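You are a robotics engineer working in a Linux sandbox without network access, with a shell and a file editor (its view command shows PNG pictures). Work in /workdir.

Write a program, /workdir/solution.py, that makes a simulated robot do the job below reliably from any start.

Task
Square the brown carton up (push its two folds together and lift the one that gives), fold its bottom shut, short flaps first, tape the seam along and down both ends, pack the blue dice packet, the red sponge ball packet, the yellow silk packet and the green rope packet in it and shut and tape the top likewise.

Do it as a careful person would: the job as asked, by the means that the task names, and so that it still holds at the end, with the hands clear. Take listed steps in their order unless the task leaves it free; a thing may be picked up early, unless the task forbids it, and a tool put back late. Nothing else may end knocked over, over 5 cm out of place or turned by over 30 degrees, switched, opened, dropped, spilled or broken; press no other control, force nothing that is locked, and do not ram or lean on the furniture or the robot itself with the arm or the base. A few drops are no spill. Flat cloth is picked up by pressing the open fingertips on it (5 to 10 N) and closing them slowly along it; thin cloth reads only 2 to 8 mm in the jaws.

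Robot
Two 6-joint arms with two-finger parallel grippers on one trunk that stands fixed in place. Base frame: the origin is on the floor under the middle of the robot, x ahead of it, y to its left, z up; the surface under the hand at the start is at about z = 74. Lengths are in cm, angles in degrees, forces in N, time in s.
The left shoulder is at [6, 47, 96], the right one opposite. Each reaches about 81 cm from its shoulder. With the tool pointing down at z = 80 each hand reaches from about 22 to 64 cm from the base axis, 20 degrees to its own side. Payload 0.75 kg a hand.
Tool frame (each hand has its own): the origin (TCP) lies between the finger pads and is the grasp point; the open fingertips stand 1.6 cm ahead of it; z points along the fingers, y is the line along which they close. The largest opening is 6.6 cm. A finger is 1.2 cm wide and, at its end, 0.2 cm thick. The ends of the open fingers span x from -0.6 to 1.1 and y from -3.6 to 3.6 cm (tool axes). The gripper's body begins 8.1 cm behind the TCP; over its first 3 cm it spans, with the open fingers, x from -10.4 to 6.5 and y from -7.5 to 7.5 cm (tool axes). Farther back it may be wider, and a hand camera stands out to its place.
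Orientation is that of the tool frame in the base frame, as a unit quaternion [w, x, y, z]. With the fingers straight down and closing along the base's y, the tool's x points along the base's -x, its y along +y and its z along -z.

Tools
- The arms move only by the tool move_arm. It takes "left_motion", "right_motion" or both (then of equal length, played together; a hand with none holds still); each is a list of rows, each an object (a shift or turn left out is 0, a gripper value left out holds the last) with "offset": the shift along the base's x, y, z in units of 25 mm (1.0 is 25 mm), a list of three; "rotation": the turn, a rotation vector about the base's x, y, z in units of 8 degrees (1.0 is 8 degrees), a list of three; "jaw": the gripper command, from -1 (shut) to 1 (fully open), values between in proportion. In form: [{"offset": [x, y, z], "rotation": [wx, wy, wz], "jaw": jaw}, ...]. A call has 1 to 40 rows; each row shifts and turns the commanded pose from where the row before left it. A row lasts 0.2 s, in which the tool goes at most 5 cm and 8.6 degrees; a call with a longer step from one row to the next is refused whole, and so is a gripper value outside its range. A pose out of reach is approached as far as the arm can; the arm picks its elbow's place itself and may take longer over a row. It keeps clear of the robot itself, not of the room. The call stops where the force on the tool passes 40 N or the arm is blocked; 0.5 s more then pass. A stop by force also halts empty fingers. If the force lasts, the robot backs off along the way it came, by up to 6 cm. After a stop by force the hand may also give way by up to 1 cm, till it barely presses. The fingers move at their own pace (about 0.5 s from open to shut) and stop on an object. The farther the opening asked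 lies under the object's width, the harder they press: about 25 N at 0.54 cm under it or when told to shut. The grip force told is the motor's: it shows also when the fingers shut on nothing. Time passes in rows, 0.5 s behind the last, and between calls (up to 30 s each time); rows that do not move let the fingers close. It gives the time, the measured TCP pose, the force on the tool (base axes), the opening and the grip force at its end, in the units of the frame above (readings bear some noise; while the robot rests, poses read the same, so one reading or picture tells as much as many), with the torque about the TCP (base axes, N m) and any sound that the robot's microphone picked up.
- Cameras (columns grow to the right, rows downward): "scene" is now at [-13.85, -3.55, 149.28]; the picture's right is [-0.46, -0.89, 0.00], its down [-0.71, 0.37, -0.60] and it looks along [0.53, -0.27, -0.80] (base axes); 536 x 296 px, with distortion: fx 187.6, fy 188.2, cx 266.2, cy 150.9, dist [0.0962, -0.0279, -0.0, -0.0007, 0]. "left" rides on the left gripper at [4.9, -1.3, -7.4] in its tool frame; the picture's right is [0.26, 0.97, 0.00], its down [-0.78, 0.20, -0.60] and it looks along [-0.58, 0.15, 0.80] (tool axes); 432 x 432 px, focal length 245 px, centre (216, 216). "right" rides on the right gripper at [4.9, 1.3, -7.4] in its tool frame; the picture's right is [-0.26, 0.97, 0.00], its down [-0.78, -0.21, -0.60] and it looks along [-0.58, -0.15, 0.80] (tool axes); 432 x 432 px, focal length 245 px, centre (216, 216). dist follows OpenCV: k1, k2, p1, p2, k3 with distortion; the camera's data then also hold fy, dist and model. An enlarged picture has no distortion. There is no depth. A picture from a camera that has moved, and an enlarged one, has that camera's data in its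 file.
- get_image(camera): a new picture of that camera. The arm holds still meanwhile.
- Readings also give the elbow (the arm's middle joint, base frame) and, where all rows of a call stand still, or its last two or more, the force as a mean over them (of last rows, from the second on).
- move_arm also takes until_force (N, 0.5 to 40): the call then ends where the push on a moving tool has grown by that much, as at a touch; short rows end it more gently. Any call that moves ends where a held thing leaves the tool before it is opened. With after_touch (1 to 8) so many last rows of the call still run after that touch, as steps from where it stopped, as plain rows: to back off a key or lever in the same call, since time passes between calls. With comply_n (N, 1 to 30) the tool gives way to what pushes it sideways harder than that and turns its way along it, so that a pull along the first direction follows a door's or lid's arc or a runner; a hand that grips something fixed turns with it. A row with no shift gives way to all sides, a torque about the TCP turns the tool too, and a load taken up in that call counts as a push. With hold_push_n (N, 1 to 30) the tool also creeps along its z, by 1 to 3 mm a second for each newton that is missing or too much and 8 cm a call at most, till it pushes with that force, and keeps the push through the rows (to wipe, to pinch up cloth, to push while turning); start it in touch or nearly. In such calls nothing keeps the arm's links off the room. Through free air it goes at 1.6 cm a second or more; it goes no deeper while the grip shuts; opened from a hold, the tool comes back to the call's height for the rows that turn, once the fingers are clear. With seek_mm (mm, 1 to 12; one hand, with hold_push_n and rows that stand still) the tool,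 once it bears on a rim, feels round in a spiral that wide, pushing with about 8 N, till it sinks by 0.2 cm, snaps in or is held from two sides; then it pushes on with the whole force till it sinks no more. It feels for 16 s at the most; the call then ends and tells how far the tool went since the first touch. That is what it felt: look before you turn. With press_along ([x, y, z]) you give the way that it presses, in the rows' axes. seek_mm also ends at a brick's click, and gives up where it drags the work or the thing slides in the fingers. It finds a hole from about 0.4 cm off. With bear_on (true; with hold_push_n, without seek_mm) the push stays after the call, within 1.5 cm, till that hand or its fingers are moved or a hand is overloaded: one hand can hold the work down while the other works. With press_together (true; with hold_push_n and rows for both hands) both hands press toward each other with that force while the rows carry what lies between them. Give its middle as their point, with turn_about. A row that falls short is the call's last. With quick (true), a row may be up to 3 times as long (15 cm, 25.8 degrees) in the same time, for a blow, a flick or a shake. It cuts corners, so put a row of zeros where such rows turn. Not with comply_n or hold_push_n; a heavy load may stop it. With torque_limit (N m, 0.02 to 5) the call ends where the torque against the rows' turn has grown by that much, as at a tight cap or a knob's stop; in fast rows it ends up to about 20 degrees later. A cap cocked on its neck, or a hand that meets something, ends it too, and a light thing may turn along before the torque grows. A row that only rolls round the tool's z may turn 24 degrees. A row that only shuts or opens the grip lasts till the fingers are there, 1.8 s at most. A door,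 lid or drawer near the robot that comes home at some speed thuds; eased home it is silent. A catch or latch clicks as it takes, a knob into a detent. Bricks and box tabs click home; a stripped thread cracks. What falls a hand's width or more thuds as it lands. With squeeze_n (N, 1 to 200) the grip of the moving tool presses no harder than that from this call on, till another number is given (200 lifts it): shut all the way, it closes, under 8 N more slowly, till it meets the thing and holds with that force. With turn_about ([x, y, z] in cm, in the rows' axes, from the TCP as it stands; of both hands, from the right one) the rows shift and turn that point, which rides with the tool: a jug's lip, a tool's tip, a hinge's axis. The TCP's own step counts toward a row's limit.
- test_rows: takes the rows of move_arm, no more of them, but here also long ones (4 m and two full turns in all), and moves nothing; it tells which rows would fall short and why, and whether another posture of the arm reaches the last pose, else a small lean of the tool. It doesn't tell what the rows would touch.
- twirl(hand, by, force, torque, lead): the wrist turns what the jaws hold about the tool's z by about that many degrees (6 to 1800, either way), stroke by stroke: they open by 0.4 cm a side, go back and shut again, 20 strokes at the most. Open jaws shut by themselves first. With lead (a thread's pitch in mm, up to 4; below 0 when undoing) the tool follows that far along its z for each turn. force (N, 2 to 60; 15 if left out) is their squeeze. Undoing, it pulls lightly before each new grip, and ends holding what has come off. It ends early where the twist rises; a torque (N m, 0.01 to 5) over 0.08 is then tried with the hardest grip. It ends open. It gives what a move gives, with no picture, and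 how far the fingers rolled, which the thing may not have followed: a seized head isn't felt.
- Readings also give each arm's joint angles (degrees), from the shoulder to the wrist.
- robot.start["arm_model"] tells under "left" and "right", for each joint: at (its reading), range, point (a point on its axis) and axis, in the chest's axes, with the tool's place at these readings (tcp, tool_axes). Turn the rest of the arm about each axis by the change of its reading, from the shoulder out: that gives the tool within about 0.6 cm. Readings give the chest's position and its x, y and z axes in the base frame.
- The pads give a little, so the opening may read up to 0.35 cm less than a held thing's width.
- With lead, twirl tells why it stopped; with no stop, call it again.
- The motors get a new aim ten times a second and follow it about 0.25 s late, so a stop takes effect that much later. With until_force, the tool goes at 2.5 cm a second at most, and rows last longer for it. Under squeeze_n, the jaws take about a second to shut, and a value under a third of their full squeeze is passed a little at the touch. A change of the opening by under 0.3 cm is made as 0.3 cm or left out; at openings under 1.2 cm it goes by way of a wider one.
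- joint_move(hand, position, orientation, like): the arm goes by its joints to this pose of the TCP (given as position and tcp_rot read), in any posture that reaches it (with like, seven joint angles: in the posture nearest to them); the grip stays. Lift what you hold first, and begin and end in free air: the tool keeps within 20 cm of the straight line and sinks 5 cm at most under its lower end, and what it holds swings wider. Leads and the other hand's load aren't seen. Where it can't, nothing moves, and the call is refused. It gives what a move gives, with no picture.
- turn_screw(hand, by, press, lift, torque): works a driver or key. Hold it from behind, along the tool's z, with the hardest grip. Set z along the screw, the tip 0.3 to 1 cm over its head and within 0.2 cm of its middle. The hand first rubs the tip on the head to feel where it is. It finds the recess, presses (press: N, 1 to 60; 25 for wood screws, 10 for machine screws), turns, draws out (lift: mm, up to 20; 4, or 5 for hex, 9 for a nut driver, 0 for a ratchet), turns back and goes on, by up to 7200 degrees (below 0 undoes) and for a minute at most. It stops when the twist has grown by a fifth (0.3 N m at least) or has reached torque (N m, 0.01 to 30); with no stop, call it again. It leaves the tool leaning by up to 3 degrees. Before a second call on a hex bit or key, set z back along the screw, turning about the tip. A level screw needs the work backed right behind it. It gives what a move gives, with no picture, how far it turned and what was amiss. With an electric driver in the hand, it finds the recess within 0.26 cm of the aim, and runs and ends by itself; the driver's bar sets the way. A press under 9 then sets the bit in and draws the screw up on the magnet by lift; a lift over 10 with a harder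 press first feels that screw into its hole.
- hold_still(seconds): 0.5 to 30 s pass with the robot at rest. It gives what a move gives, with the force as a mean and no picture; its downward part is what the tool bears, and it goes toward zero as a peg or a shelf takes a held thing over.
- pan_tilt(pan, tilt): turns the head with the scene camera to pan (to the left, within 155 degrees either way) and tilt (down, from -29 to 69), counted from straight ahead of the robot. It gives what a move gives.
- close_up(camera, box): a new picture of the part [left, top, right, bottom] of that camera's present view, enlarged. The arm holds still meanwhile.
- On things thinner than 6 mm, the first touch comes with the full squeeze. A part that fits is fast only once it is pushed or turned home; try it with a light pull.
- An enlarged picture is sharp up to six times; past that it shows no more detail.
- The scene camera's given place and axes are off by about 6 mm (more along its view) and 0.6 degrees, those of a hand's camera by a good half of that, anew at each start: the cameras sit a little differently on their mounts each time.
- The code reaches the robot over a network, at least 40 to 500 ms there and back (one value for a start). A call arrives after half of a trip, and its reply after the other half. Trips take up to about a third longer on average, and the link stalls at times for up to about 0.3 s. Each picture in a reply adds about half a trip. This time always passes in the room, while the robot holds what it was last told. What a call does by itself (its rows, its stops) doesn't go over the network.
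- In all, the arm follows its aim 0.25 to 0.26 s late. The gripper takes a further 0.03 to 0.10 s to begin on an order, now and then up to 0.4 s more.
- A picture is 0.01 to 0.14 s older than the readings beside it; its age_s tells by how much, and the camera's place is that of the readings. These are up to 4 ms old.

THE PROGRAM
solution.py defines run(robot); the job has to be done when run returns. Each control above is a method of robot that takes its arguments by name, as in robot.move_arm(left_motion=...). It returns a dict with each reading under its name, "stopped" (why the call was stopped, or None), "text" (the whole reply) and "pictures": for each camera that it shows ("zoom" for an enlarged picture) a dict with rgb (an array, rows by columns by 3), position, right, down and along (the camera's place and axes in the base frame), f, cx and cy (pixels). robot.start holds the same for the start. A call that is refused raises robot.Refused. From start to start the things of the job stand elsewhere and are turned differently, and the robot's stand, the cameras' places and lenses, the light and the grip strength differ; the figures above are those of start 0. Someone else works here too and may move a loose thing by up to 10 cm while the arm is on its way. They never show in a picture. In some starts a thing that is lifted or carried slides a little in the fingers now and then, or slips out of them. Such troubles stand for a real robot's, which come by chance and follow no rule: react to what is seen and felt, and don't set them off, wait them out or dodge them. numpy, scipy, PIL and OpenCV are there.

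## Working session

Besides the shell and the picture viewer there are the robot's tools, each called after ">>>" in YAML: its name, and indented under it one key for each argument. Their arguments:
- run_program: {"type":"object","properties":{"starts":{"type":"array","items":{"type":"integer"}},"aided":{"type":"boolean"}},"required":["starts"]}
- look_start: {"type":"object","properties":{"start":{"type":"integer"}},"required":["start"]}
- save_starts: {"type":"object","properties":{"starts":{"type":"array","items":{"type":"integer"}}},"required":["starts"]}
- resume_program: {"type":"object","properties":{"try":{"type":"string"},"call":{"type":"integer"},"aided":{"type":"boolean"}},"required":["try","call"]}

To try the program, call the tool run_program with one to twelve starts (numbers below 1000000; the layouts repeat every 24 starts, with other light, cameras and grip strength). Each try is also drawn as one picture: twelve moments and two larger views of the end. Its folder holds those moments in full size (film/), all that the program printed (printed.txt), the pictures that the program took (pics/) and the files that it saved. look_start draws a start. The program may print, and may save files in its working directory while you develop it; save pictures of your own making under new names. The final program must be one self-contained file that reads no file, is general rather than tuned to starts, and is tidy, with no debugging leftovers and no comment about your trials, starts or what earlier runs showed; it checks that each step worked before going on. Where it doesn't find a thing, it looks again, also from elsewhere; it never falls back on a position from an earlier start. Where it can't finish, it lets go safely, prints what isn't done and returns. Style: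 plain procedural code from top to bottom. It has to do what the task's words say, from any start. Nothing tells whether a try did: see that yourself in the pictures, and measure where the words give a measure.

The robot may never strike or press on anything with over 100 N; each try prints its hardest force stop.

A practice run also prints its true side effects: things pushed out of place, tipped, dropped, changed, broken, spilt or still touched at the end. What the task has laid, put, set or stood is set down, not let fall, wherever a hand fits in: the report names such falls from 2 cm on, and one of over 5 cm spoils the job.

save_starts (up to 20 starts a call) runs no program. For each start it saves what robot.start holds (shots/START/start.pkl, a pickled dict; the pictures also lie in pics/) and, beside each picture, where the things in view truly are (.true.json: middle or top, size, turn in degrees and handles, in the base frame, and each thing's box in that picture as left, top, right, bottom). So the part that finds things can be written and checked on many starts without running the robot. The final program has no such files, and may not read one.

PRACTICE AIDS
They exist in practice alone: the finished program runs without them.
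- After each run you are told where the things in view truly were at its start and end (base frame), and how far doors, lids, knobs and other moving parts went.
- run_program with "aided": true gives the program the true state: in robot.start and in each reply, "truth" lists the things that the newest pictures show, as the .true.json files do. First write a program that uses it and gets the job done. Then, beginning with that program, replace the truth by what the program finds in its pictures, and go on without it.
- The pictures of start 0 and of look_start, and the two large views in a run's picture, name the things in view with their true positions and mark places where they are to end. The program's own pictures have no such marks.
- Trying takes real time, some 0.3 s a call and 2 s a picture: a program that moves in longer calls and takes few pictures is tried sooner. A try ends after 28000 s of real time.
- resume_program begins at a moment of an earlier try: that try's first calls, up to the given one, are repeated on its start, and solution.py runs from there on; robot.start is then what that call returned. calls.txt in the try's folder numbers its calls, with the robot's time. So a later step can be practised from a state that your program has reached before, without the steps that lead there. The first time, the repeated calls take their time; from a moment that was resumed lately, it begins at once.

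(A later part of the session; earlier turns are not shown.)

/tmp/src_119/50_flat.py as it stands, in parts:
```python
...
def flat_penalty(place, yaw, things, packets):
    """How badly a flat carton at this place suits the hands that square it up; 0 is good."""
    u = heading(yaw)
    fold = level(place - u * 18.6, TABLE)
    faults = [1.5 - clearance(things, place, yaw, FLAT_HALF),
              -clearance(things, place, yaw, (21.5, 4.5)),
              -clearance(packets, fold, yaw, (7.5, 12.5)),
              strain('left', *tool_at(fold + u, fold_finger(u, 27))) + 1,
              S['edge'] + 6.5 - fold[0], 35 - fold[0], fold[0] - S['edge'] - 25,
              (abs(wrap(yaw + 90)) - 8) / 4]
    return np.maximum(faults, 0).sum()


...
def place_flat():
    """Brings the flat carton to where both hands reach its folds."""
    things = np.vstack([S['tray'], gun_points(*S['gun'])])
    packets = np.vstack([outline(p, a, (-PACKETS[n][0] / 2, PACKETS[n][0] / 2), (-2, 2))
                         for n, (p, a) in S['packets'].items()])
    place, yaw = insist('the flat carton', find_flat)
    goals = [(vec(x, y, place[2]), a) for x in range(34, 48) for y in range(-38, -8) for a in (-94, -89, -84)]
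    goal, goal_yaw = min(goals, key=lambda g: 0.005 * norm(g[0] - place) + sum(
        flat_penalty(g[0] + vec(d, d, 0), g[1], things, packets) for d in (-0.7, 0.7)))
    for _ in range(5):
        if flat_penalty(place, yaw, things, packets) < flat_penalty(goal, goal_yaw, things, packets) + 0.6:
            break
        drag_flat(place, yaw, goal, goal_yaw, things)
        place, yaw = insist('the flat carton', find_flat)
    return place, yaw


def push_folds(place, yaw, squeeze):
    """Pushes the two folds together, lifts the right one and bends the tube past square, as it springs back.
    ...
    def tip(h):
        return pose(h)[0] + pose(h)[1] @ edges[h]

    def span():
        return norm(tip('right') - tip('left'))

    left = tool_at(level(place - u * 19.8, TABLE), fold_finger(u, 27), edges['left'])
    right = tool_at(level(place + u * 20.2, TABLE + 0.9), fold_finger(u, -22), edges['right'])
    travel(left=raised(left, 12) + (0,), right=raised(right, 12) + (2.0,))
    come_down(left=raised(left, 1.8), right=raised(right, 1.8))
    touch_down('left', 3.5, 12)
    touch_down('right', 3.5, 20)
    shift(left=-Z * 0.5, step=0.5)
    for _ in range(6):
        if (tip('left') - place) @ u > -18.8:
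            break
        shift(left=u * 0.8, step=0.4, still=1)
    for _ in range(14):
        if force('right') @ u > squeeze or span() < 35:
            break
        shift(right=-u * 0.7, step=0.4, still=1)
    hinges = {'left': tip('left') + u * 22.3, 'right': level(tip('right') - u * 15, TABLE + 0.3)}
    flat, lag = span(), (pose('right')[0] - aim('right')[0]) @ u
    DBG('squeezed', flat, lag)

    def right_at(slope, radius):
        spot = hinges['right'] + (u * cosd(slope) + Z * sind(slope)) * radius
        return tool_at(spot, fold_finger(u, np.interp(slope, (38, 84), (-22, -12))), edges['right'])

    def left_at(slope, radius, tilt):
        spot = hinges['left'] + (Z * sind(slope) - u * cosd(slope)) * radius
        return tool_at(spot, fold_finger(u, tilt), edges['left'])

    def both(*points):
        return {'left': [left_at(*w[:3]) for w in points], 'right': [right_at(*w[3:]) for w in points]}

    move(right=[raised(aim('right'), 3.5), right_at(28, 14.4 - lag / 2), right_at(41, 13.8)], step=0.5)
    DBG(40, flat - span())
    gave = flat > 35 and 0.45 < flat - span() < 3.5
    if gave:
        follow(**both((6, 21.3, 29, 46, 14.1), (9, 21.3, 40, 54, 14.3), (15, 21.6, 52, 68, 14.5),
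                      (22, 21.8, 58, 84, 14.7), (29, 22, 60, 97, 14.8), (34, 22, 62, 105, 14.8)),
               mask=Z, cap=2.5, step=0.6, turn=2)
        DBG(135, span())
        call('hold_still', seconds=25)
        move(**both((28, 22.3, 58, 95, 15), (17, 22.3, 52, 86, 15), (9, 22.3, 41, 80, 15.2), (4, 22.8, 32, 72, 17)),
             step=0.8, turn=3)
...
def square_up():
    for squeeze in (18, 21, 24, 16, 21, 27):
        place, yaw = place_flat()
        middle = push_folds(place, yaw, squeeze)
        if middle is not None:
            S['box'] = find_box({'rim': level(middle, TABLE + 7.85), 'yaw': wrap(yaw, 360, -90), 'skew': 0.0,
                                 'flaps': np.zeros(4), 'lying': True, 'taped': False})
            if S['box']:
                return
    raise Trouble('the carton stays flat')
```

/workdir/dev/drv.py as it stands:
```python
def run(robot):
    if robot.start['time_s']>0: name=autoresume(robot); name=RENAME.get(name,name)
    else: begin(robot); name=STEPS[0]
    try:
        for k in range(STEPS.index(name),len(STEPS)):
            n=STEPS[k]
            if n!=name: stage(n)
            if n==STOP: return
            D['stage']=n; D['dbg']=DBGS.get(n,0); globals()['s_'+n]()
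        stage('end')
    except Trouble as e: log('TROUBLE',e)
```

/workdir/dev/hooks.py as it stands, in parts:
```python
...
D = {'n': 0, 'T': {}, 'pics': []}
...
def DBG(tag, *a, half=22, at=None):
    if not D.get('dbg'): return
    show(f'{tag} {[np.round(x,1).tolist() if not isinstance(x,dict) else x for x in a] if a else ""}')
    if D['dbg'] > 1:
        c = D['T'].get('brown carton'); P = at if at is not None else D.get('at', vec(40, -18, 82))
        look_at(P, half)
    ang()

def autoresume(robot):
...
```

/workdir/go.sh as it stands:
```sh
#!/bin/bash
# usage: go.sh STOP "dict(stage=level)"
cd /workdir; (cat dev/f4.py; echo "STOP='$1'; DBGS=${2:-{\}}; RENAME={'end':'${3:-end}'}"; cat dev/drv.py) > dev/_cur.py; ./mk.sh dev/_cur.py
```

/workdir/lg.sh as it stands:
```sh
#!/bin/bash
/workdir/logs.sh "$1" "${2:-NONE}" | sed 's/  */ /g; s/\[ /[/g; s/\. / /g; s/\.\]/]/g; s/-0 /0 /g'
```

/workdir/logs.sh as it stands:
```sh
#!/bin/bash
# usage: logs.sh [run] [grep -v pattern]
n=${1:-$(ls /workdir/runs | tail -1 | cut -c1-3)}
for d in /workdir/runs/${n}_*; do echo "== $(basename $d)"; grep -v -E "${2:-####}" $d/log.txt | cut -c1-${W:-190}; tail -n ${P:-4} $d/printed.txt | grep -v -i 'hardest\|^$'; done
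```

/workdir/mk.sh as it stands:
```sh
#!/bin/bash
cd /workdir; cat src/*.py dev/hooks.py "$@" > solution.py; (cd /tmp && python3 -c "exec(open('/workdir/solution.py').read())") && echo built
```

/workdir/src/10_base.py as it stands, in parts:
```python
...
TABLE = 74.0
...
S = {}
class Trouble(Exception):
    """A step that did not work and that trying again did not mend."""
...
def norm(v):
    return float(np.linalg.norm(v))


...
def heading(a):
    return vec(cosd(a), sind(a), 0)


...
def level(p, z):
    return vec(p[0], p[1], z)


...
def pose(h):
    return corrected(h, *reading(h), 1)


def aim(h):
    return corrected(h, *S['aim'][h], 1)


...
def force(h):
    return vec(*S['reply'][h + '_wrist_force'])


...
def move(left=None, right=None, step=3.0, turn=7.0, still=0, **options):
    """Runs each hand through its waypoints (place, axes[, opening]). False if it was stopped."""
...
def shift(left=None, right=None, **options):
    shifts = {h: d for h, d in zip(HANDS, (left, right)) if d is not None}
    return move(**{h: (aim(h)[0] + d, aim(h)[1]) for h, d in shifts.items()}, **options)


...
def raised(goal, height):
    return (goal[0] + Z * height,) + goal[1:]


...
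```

```bash
cd /workdir && ./lg.sh "" "^\[[0-9]*\] *A " | cut -c1-170 | head -90
```

```text
== 128_start2
[87] 125_start2 square 0.32
[89] flat [49.4 -8.7 74.7] 273 err [0.2 0.3] 1
[96] touch left True tip z 73.76
[99] touch right True tip z 73.90
[101] l[48.4 11.3 73.9] F[0 1 3] [48.9, -1.5, 74.2] -88.0 0
[103] l[48.7 10.9 73.8] F[-10 8 6] [48.9, -1.5, 74.2] -88.0 0
[105] l[48.8 10.1 73.8] F[-10 8 5] [48.9, -1.5, 74.2] -88.0 0
[107] r[50.3 -28.7 74.4] F[-6 -3 2] [48.9, -1.5, 74.2] -88.0 0
[109] r[50.3 -28.2 74.4] F[-9 -3 4] [48.9, -1.4, 74.2] -87.0 0
[111] r[50.7 -28.2 74.5] F[-11 -6 2] [49.1, -1.3, 74.2] -87.0 0
[113] r[50.8 -28.2 74.5] F[-8 -8 3] [49.1, -1.3, 74.2] -87.0 0
[115] r[51 -28.1 74.5] F[-9 -9 4] [49.2, -1.2, 74.2] -86.0 0
[117] r[51.2 -27.9 74.4] F[-8 -12 4] [49.4, -1.0, 74.2] -86.0 0
[119] r[51.4 -27.6 74.4] F[-11 -13 5] [49.6, -0.8, 74.2] -86.0 0
[121] r[51.5 -27.4 74.4] F[-10 -15 6] [49.7, -0.6, 74.2] -87.0 0
[123] r[51.7 -27.1 74.4] F[-10 -15 6] [49.9, -0.3, 74.2] -86.0 0
[125] r[51.8 -26.9 74.4] F[-10 -18 6] [50.1, -0.1, 74.2] -87.0 0
[127] r[52.2 -26.7 74.4] F[-10 -18 5] [50.3, 0.1, 74.2] -86.0 0
[129] r[52.6 -26.5 74.4] F[-4 -19 6] [50.5, 0.3, 74.2] -86.0 0
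[129] squeezed [36.9, 5.7] t=218.6 | l p[50.3 12.4 75.3] e[1.7 1.9 0.5] a1.9 F[-2.3 10.5 8.7] g0.0 | r p[52.9 -27.1 75.9] e[2.5 -5.6 0.1] a5.6 F[-4 -18.6 5.7] g1.71
[132] r[53.7 -25.4 81.6] F[2 -9 -6] [50.9, 0.6, 76.3] -84.0 11
[132] 40 [0.0] t=225.0 | l p[50.4 12.5 75.3] e[1.7 2 0.5] a2.3 F[-2.4 9.7 8.9] g0.0 | r p[54 -25.9 83.1] e[1.2 -3.4 -1.3] a3.5 F[2.5 -9 -5.7] g1.85
[135] r[53 -26.4 75.4] F[2 -1 4] [50.7, 0.3, 74.5] -85.0 1
[137] l[48.3 12.3 73.8] F[12 -7 -5] r[52.7 -27.6 74.9] F[8 3 -1] [49.6, -1.0, 74.3] -84.0 1
[139] l[47.9 19.9 85.7] F[11 -5 -5] r[52.7 -30.8 77 ] F[14 3 -7] [48.3, -4.4, 75.0] -81.0 4
[141] push_folds 18 None
[143] flat [48.6 -14.3 74.7] 285 err [0.2 0.4] 1
[150] r[48.6 -14.3 75 ] F[-8 -4 11] [46.5, -7.4, 74.2] -76.0 0
[152] r[48.6 -14.3 75 ] F[-7 -5 11] [46.5, -7.4, 74.2] -76.0 0
[154] r[48.5 -11.3 75 ] F[-11 -13 12] [47.6, -4.2, 74.2] -86.0 0
[156] r[47.8 -10.5 75 ] F[-8 -12 11] [47.0, -3.3, 74.2] -86.0 0
[161] flat [47.1 -10.4 74.7] 275 err [0.2 0.4] 0
[168] touch left True tip z 73.78
[170] touch right True tip z 73.90
[172] l[45.1 9.6 73.8] F[-8 7 7] [46.2, -3.3, 74.2] -85.0 0
[174] l[45.4 9.2 73.8] F[-10 10 8] [46.2, -3.3, 74.2] -85.0 0
[176] l[45.7 8.6 73.8] F[-10 10 9] [46.2, -3.3, 74.2] -85.0 0
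[178] l[45.9 7.9 73.8] F[-9 10 6] [46.2, -3.5, 74.2] -85.0 0
[180] r[48.7 -31.8 74.3] F[7 -3 3] [46.2, -3.5, 74.2] -85.0 0
[182] r[48.8 -31.7 74.3] F[-1 -6 5] [46.2, -3.5, 74.2] -85.0 0
[184] r[48.5 -30.3 74.4] F[-2 -4 1] [46.2, -3.5, 74.2] -85.0 0
[186] r[48.7 -30.3 74.4] F[-8 -7 2] [46.3, -3.5, 74.2] -85.0 0
[188] r[48.8 -30.3 74.3] F[-6 -9 2] [46.3, -3.5, 74.2] -85.0 0
[190] r[48.9 -30.2 74.3] F[-8 -12 4] [46.4, -3.5, 74.2] -85.0 0
[192] r[49.2 -30.2 74.5] F[-10 -12 3] [46.5, -3.4, 74.2] -84.0 0
[194] r[49.3 -30 74.4] F[-9 -14 4] [46.7, -3.3, 74.2] -84.0 0
[196] r[49.5 -29.8 74.4] F[-9 -16 4] [46.8, -3.1, 74.2] -84.0 0
[198] r[49.8 -29.5 74.4] F[-9 -18 5] [47.0, -2.9, 74.2] -84.0 0
[200] r[50 -29.4 74.4] F[-9 -20 6] [47.2, -2.7, 74.2] -84.0 0
[202] r[50.2 -29.1 74.4] F[-8 -22 6] [47.4, -2.4, 74.2] -84.0 0
[203] STOP row 3 (right hand): the arm was blocked; the commanded pose is now the measured call move
[204] r[50.3 -29 74.4] F[-3 0 -1] [47.6, -2.3, 74.2] -84.0 0
[206] r[50.3 -29 74.4] F[-2 -4 0] [47.6, -2.2, 74.2] -84.0 0
[206] squeezed [37.0, 0.7] t=331.9 | l p[47.2 9.9 75.3] e[1.6 2 0.5] a2.1 F[2.1 -0.7 0.7] g0.0 | r p[50.7 -29.6 75.9] e[0.1 -0.7 0 ] a0.6 F[-2.1 -3.9 0.5] g1.93
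[209] r[51.2 -27.7 81.8] F[1 -10 -6] lw=4 [47.9, -1.8, 76.3] -83.0 11
[209] 40 [0.1] t=338.4 | l p[47.4 10.1 75.2] e[1.7 2.2 0.5] a2.1 F[1.1 1.4 1.3] g0.0 | r p[51.6 -28.3 83.3] e[1.1 -3.3 -1.1] a3.1 F[0.7 -9.8 -5.6] g1.78
[212] r[50.8 -28.6 75.5] F[3 0 4] [47.8, -2.0, 74.6] -83.0 2
[214] l[46.5 11.6 74 ] F[12 -7 -7] r[50.9 -30.1 75.3] F[0 1 2] [47.2, -3.5, 74.5] -82.0 2
[216] l[46.4 19.5 86.4] F[12 -5 -4] r[50.8 -33.2 77.2] F[12 2 -7] [45.9, -7.0, 75.1] -79.0 4
[218] push_folds 21 None
```

```bash
cd /workdir && cat > dev/x1.py <<'E'
def run(robot):
    autoresume(robot); D.update(dbg=3,stage='square',half=16)
    place,yaw=place_flat(); D['at']=level(place+heading(yaw)*6,78); D['half']=19
    global follow
    keep=follow
    def stop(*a,**k):
        if 'cap' in k and k['cap']==2.5: raise Trouble('x')
        return keep(*a,**k)
    follow=stop
    with suppress(Trouble): push_folds(place,yaw,18)
E
./mk.sh dev/x1.py; grep -m1 "cal \[" runs/125_start3/log.txt; grep -h "squeezed" runs/*/log.txt | cut -c1-175 | sed 's/  */ /g' | tail -14
```

```text
built
[56] cal [ 0.5 -0.2 -0.1 -1.7  0.1 -1.7  1.2 -0.1  0.3 -3.5 -0.5 -2.5 -0.9 -0.3  0.9 -0.   0.3 -0. ] 0.24
[124] squeezed (np.float64(37.133024262901706),) t=190.9 | l p[38.9 -9. 75.8] e[2.7 1.6 0.5] a2.2 F[-3.4 16.4 8.3] g0.0 | r p[ 33.1 -47.1 75.9] e[ 0.2 -2.3 -0. ] a3.0 F[ -3
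[122] squeezed (np.float64(37.20108173867343),) t=188.1 | l p[38.1 -9.6 75.8] e[2.2 1.5 0.5] a2.1 F[-6. 16.2 10. ] g0.0 | r p[ 33.1 -47.7 75.9] e[ 0.2 -2.1 -0. ] a2.0 F[ 0.
[122] squeezed (np.float64(37.20996035446718),) t=188.3 | l p[ 37.7 -10.3 75.8] e[1.6 0.9 0.5] a1.4 F[-4.1 12.8 3.6] g0.0 | r p[ 32.9 -48.5 75.9] e[ 0.1 -2. -0. ] a2.0 F[ 
[123] squeezed (np.float64(37.14560895824817),) t=189.4 | l p[38.4 -9.7 75.8] e[2.3 1.4 0.5] a2.1 F[-3.7 15. 8.6] g0.0 | r p[ 33. -47.8 76. ] e[ 0.1 -2.2 0. ] a3.0 F[ 0.
[122] squeezed (np.float64(37.185243207906886),) t=188.1 | l p[37.8 -9.7 75.8] e[2. 1.3 0.5] a1.6 F[11.9 -5.3 1. ] g0.0 | r p[ 33.2 -47.9 76. ] e[ 0.2 -2.2 0. ] a1.7 F[ 0
[105] squeezed (np.float64(37.302474308085344),) t=140.4 | l p[43.8 -4.6 74.9] e[1. 0.7 0.5] a0.6 F[-7.2 12.1 7.9] g0.0 | r p[ 43.3 -43.2 75.3] e[ 0.1 -2.5 -0. ] a1.8 F[ -2
[104] squeezed [37.3, 4.6] t=144.3 | l p[46.5 -2.8 74.9] e[3.3 2.6 0.5] a2.9 F[-0.9 13.8 8.5] g0.0 | r p[ 43.9 -41.3 75.4] e[ 0.6 -4.6 0. ] a4.2 F[-10.5 -20.4 3.2] g6.6
[120] squeezed [37.1, 3.2] t=171.0 | l p[37.4 6.9 75.7] e[0.8 0.6 0.5] a0.8 F[-5.5 13.2 12.9] g0.0 | r p[ 38.1 -31.5 75.9] e[ 0.6 -3.2 0. ] a1.5 F[-14.6 -23. 13.5] g6.53
[189] squeezed [37.2, 2.5] t=325.9 | l p[35.8 -2.6 75.8] e[1.2 0.9 0.5] a1.2 F[-4.7 13.4 12. ] g0.0 | r p[ 35.1 -41.1 76. ] e[ 0. -2.5 -0. ] a1.5 F[ -8.7 -20.5 5.5] g6.56
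[132] squeezed [36.8, 2.7] t=174.0 | l p[37.3 6.9 75.8] e[0.6 0.5 0.5] a0.9 F[-6.7 11.6 11.8] g0.0 | r p[ 38.8 -32.5 76.2] e[ 1. -2.7 0.1] a3.0 F[ -7.3 -19.2 10. ] g1.8
[133] squeezed [36.8, 2.9] t=175.5 | l p[37.3 6.7 75.8] e[0.7 0.5 0.5] a1.4 F[-6.2 11.1 12.2] g0.0 | r p[ 38.9 -32.7 76.2] e[ 1. -2.8 0.1] a2.8 F[ -7.3 -19.6 9.6] g1.77
[131] squeezed [36.8, 2.8] t=172.7 | l p[37.2 6.9 75.8] e[0.7 0.5 0.5] a1.2 F[-6. 11.6 12.4] g0.0 | r p[ 38.9 -32.5 76.2] e[ 1. -2.7 0.1] a2.9 F[ -6.6 -18.5 8.9] g1.8
[129] squeezed [36.9, 5.7] t=218.6 | l p[50.3 12.4 75.3] e[1.7 1.9 0.5] a1.9 F[-2.3 10.5 8.7] g0.0 | r p[ 52.9 -27.1 75.9] e[ 2.5 -5.6 0.1] a5.6 F[ -4. -18.6 5.7] g1.71
[206] squeezed [37.0, 0.7] t=331.9 | l p[47.2 9.9 75.3] e[1.6 2. 0.5] a2.1 F[ 2.1 -0.7 0.7] g0.0 | r p[ 50.7 -29.6 75.9] e[ 0.1 -0.7 -0. ] a0.6 F[-2.1 -3.9 0.5] g1.93
```

>>> resume_program:
  try: "125_start3"
  call: 68
  aided: true

```text
start 3: the program ran to its end; ended at 149 s after 45 calls; force stops 0; side effects: none; picture: runs/129_start3/film.png
truly, at the start (base frame, cm): blue dice packet middle [56.9, 20.3, 76.0], turned 105.0 degrees; brown carton inside top [38.8, -12.0, 81.8], turned -89.0 degrees; red sponge ball packet middle [51.8, 13.5, 76.5], turned 100.0 degrees; yellow silk packet middle [44.3, 17.0, 75.8], turned 104.0 degrees; green rope packet middle [39.1, 11.8, 76.3], turned 99.0 degrees; brown carton front bottom flap middle [34.3, -12.0, 74.2], turned to 0.0 degrees (shut 90.0, open 0.0); brown carton back bottom flap middle [34.5, -27.0, 75.1], turned to 0.0 degrees (shut 90.0, open 0.0); brown carton left bottom flap middle [34.7, -8.5, 74.8], turned to 0.0 degrees (shut 90.0, open 0.0); brown carton back wall middle [43.4, -26.9, 75.1], turned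 to 178.0 degrees (shut 90.0, open 0.0); brown carton left wall middle [43.2, -8.4, 74.8], turned to 2.0 degrees (shut 90.0, open 0.0); brown carton front top flap middle [52.1, -11.8, 74.2], turned to 0.0 degrees (shut 90.0, open 0.0); brown carton back top flap middle [52.3, -26.8, 75.1], turned to 0.0 degrees (shut 90.0, open 0.0); brown carton left top flap middle [51.7, -8.3, 74.8], turned to 0.0 degrees (shut 90.0, open 0.0); red tape gun middle [51.4, -48.3, 76.9], turned 29.0 degrees; stock tray middle [48.2, 15.8, 74.6], turned 102.0 degrees; carton leaflet middle [80.4, -12.4, 87.3], turned -91.0 degrees
truly, at the end (base frame, cm): brown carton middle [43.8, -11.8, 74.2], turned -88.0 degrees; blue dice packet middle [56.9, 20.3, 76.0], turned 105.0 degrees; brown carton inside top [39.4, -11.9, 81.8], turned -88.0 degrees; red sponge ball packet middle [51.8, 13.5, 76.5], turned 100.0 degrees; yellow silk packet middle [44.3, 17.0, 75.8], turned 104.0 degrees; green rope packet middle [39.1, 11.8, 76.3], turned 99.0 degrees; brown carton right bottom flap middle [35.8, -30.5, 74.4], turned to -0.0 degrees (shut 90.0, open 0.0); red tape gun middle [51.4, -48.3, 76.9], turned 29.0 degrees; brown carton back bottom flap middle [35.4, -27.0, 75.1], turned to 0.0 degrees (shut 90.0, open 0.0); brown carton back wall middle [44.2, -26.8, 75.1], turned to 178.0 degrees (shut 90.0, open 0.0)
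truly, parts that move: brown carton front bottom flap turns from 90 (shut) to 0 (open) degrees: 0 at the start, 0 to 0 on the way, 0 at the end; brown carton back bottom flap turns from 90 (shut) to 0 (open) degrees: 0 at the start, 0 to 0 on the way, 0 at the end; brown carton left bottom flap turns from 90 (shut) to 0 (open) degrees: 0 at the start, 0 to 0 on the way, 0 at the end; brown carton back wall turns from 90 (shut) to 0 (open) degrees: 178 at the start, 175.2 to 178 on the way, 178 at the end; brown carton left wall turns from 90 (shut) to 0 (open) degrees: 2 at the start, 2 to 4.7 on the way, 2 at the end; brown carton front top flap turns from 90 (shut) to 0 (open) degrees: 0 at the start, 0 to 0 on the way, 0 at the end; brown carton back top flap turns from 90 (shut) to 0 (open) degrees: 0 at the start, 0 to 0 on the way, 0 at the end; brown carton left top flap turns from 90 (shut) to 0 (open) degrees: 0 at the start, 0 to 0 on the way, 0 at the end
```

```bash
cd /workdir && ./lg.sh "" "^\[[0-9]*\] *A " | cut -c1-170 | head -90
```

```text
== 129_start3
[68] 125_start3 square 0.45
[70] flat [43.5 -19.6 74.7] 271 err [0.1 -0.2] 0
[77] touch left True tip z 74.18
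[79] touch right True tip z 74.02
[81] l[43 0.2 74.2] F[-2 2 4] [43.2, -11.9, 74.2] -89.0 0
[83] l[43.3 -0.3 74.2] F[-11 10 5] [43.2, -11.9, 74.2] -89.0 0
[85] l[43.4 -1 74.2] F[-10 12 5] [43.2, -11.9, 74.2] -89.0 0
[87] r[43.6 -40.9 74.5] F[5 -4 3] [43.2, -11.9, 74.2] -89.0 0
[89] r[43.7 -39.6 74.5] F[5 -1 -1] [43.2, -12.0, 74.2] -89.0 0
[91] r[43.7 -39.4 74.4] F[9 -3 1] [43.2, -12.0, 74.2] -89.0 0
[93] r[43.8 -39.2 74.5] F[6 -6 1] [43.2, -12.0, 74.2] -89.0 0
[95] r[43.9 -39.2 74.5] F[3 -8 4] [43.3, -11.9, 74.2] -89.0 0
[97] r[43.9 -39.1 74.5] F[0 -12 6] [43.3, -11.9, 74.2] -89.0 0
[99] r[44 -39 74.4] F[2 -15 6] [43.4, -11.8, 74.2] -89.0 0
[101] r[44.2 -38.8 74.5] F[2 -18 8] [43.6, -11.6, 74.2] -89.0 0
[101] squeezed [36.8, 3.5] t=132.5 | l p[44.1 0 75.7] e[0.7 0.7 0.5] a0.5 F[-6 9.7 6.9] g0.0 | r p[44.5 -39.4 76 ] e[0.5 -3.5 0 ] a3.2 F[1.7 -18 8.4] g1.98
[104] r[44.6 -37.4 82.1] F[-2 -14 -6] lw=4 [44.1, -10.9, 76.3] -90.0 11
[104] 40 [0.0] t=137.0 | l p[44.7 0.5 75.7] e[1.4 1.2 0.5] a0.9 F[-4 10 7.4] g0.0 | r p[44.9 -37.9 83.6] e[0.4 -3.1 -0.8] a2.9 F[-1.6 -13.6 -5.5] g1.87
[107] r[44.6 -38.5 75.3] F[4 -2 5] [44.0, -11.3, 74.2] -90.0 0
[109] l[42.8 0.7 74.2] F[11 -12 -5] r[44.5 -40.2 75.2] F[-2 1 2] [43.8, -11.8, 74.2] -88.0 0
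[111] l[43 8.9 86.4] F[11 -7 -4] r[43.7 -43.1 77.1] F[-1 0 -8] [43.8, -11.8, 74.2] -88.0 0
[113] push_folds 18 None
```

```bash
cd /workdir && grep -h "\] 40 \[" runs/*/log.txt | cut -c1-22 | tr '\n' ' '; python3 - <<'E'
p='src/50_flat.py'; s=open(p).read()
old=s[s.index("    for _ in range(14):\n        if force('right') @ u > squeeze"):s.index("    DBG('squeezed', flat, lag)")]
new='''    press(14, 0)
    flat = span()
    DBG('pressed', flat, lag())
    shift(right=Z * 2, step=0.5)
    press(squeeze, 0.15)
    hinges = {'left': tip('left') + u * 22.3, 'right': level(tip('left') + u * (flat - 15), TABLE + 0.3)}
'''
s=s.replace(old,new).replace("DBG('squeezed', flat, lag)","DBG('squeezed', flat - span(), lag())")
s=s.replace("""        return norm(tip('right') - tip('left'))

""","""        return norm(tip('right') - tip('left'))

    def lag():
        return (pose('right')[0] - aim('right')[0]) @ u

    def press(push, rise):
        for _ in range(12):
            if force('right') @ u > push or lag() > 5 or span() < 36:
                break
            shift(right=Z * rise - u * 0.6, step=0.4, still=1)

""")
s=s.replace("move(right=[raised(aim('right'), 3.5), right_at(28, 14.4 - lag / 2), right_at(41, 13.8)], step=0.5)","move(right=[raised(aim('right'), 1.5), right_at(28, 14.4 - lag() * 0.6), right_at(41, 13.8)], step=0.5)")
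s=s.replace("gave = flat > 35 and 0.45 < flat - span() < 3.5","gave = flat > 36 and 0.7 < flat - span() < 4")
s=s.replace("for squeeze in (18, 21, 24, 16, 21, 27):","for squeeze in (25, 28, 31, 22, 28, 31):")
s=s.replace("S['edge'] + 6.5 - fold[0], 35 - fold[0], fold[0] - S['edge'] - 25,","S['edge'] + 6.5 - fold[0], 35 - fold[0], fold[0] - S['edge'] - 25, ((place + u * 18.6)[0] - 42) / 3,")
s=s.replace("for a in (-94, -89, -84)]","for a in (-97, -93, -89, -84)]")
open(p,'w').write(s)
E
sed -n '/^def push_folds/,/^def square_up/p' src/50_flat.py | sed -n 14,60p; ./go.sh stand "dict(square=1)"
```

```text
[107] 40 [1.5] t=148.9 [121] 40 [0.1] t=175.4 [190] 40 [1.6] t=330.2 [135] 40 [0.7] t=178.1 [136] 40 [1.3] t=180.1 [134] 40 [1.3] t=177.3 [132] 40 [0.0] t=225.0 [209] 40 [0.1] t=338.4 [104] 40 [0.0] t=137.0     def span():
        return norm(tip('right') - tip('left'))

    def lag():
        return (pose('right')[0] - aim('right')[0]) @ u

    def press(push, rise):
        for _ in range(12):
            if force('right') @ u > push or lag() > 5 or span() < 36:
                break
            shift(right=Z * rise - u * 0.6, step=0.4, still=1)

    left = tool_at(level(place - u * 19.8, TABLE), fold_finger(u, 27), edges['left'])
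    right = tool_at(level(place + u * 20.2, TABLE + 0.9), fold_finger(u, -22), edges['right'])
    travel(left=raised(left, 12) + (0,), right=raised(right, 12) + (2.0,))
    come_down(left=raised(left, 1.8), right=raised(right, 1.8))
    touch_down('left', 3.5, 12)
    touch_down('right', 3.5, 20)
    shift(left=-Z * 0.5, step=0.5)
    for _ in range(6):
        if (tip('left') - place) @ u > -18.8:
            break
        shift(left=u * 0.8, step=0.4, still=1)
    press(14, 0)
    flat = span()
    DBG('pressed', flat, lag())
    shift(right=Z * 2, step=0.5)
    press(squeeze, 0.15)
    hinges = {'left': tip('left') + u * 22.3, 'right': level(tip('left') + u * (flat - 15), TABLE + 0.3)}
    DBG('squeezed', flat - span(), lag())

    def right_at(slope, radius):
        spot = hinges['right'] + (u * cosd(slope) + Z * sind(slope)) * radius
        return tool_at(spot, fold_finger(u, np.interp(slope, (38, 84), (-22, -12))), edges['right'])

    def left_at(slope, radius, tilt):
        spot = hinges['left'] + (Z * sind(slope) - u * cosd(slope)) * radius
        return tool_at(spot, fold_finger(u, tilt), edges['left'])

    def both(*points):
        return {'left': [left_at(*w[:3]) for w in points], 'right': [right_at(*w[3:]) for w in points]}

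    move(right=[raised(aim('right'), 1.5), right_at(28, 14.4 - lag() * 0.6), right_at(41, 13.8)], step=0.5)
    DBG(40, flat - span())
    gave = flat > 36 and 0.7 < flat - span() < 4
    if gave:
        follow(**both((6, 21.3, 29, 46, 14.1), (9, 21.3, 40, 54, 14.3), (15, 21.6, 52, 68, 14.5),
built
```

```bash
cd /workdir && sed -i 's/gave = flat > 36 and 0.7 </gave = flat > 36 and 0.6 </' src/50_flat.py && ./go.sh short "dict(square=1)"
```

```text
built
```

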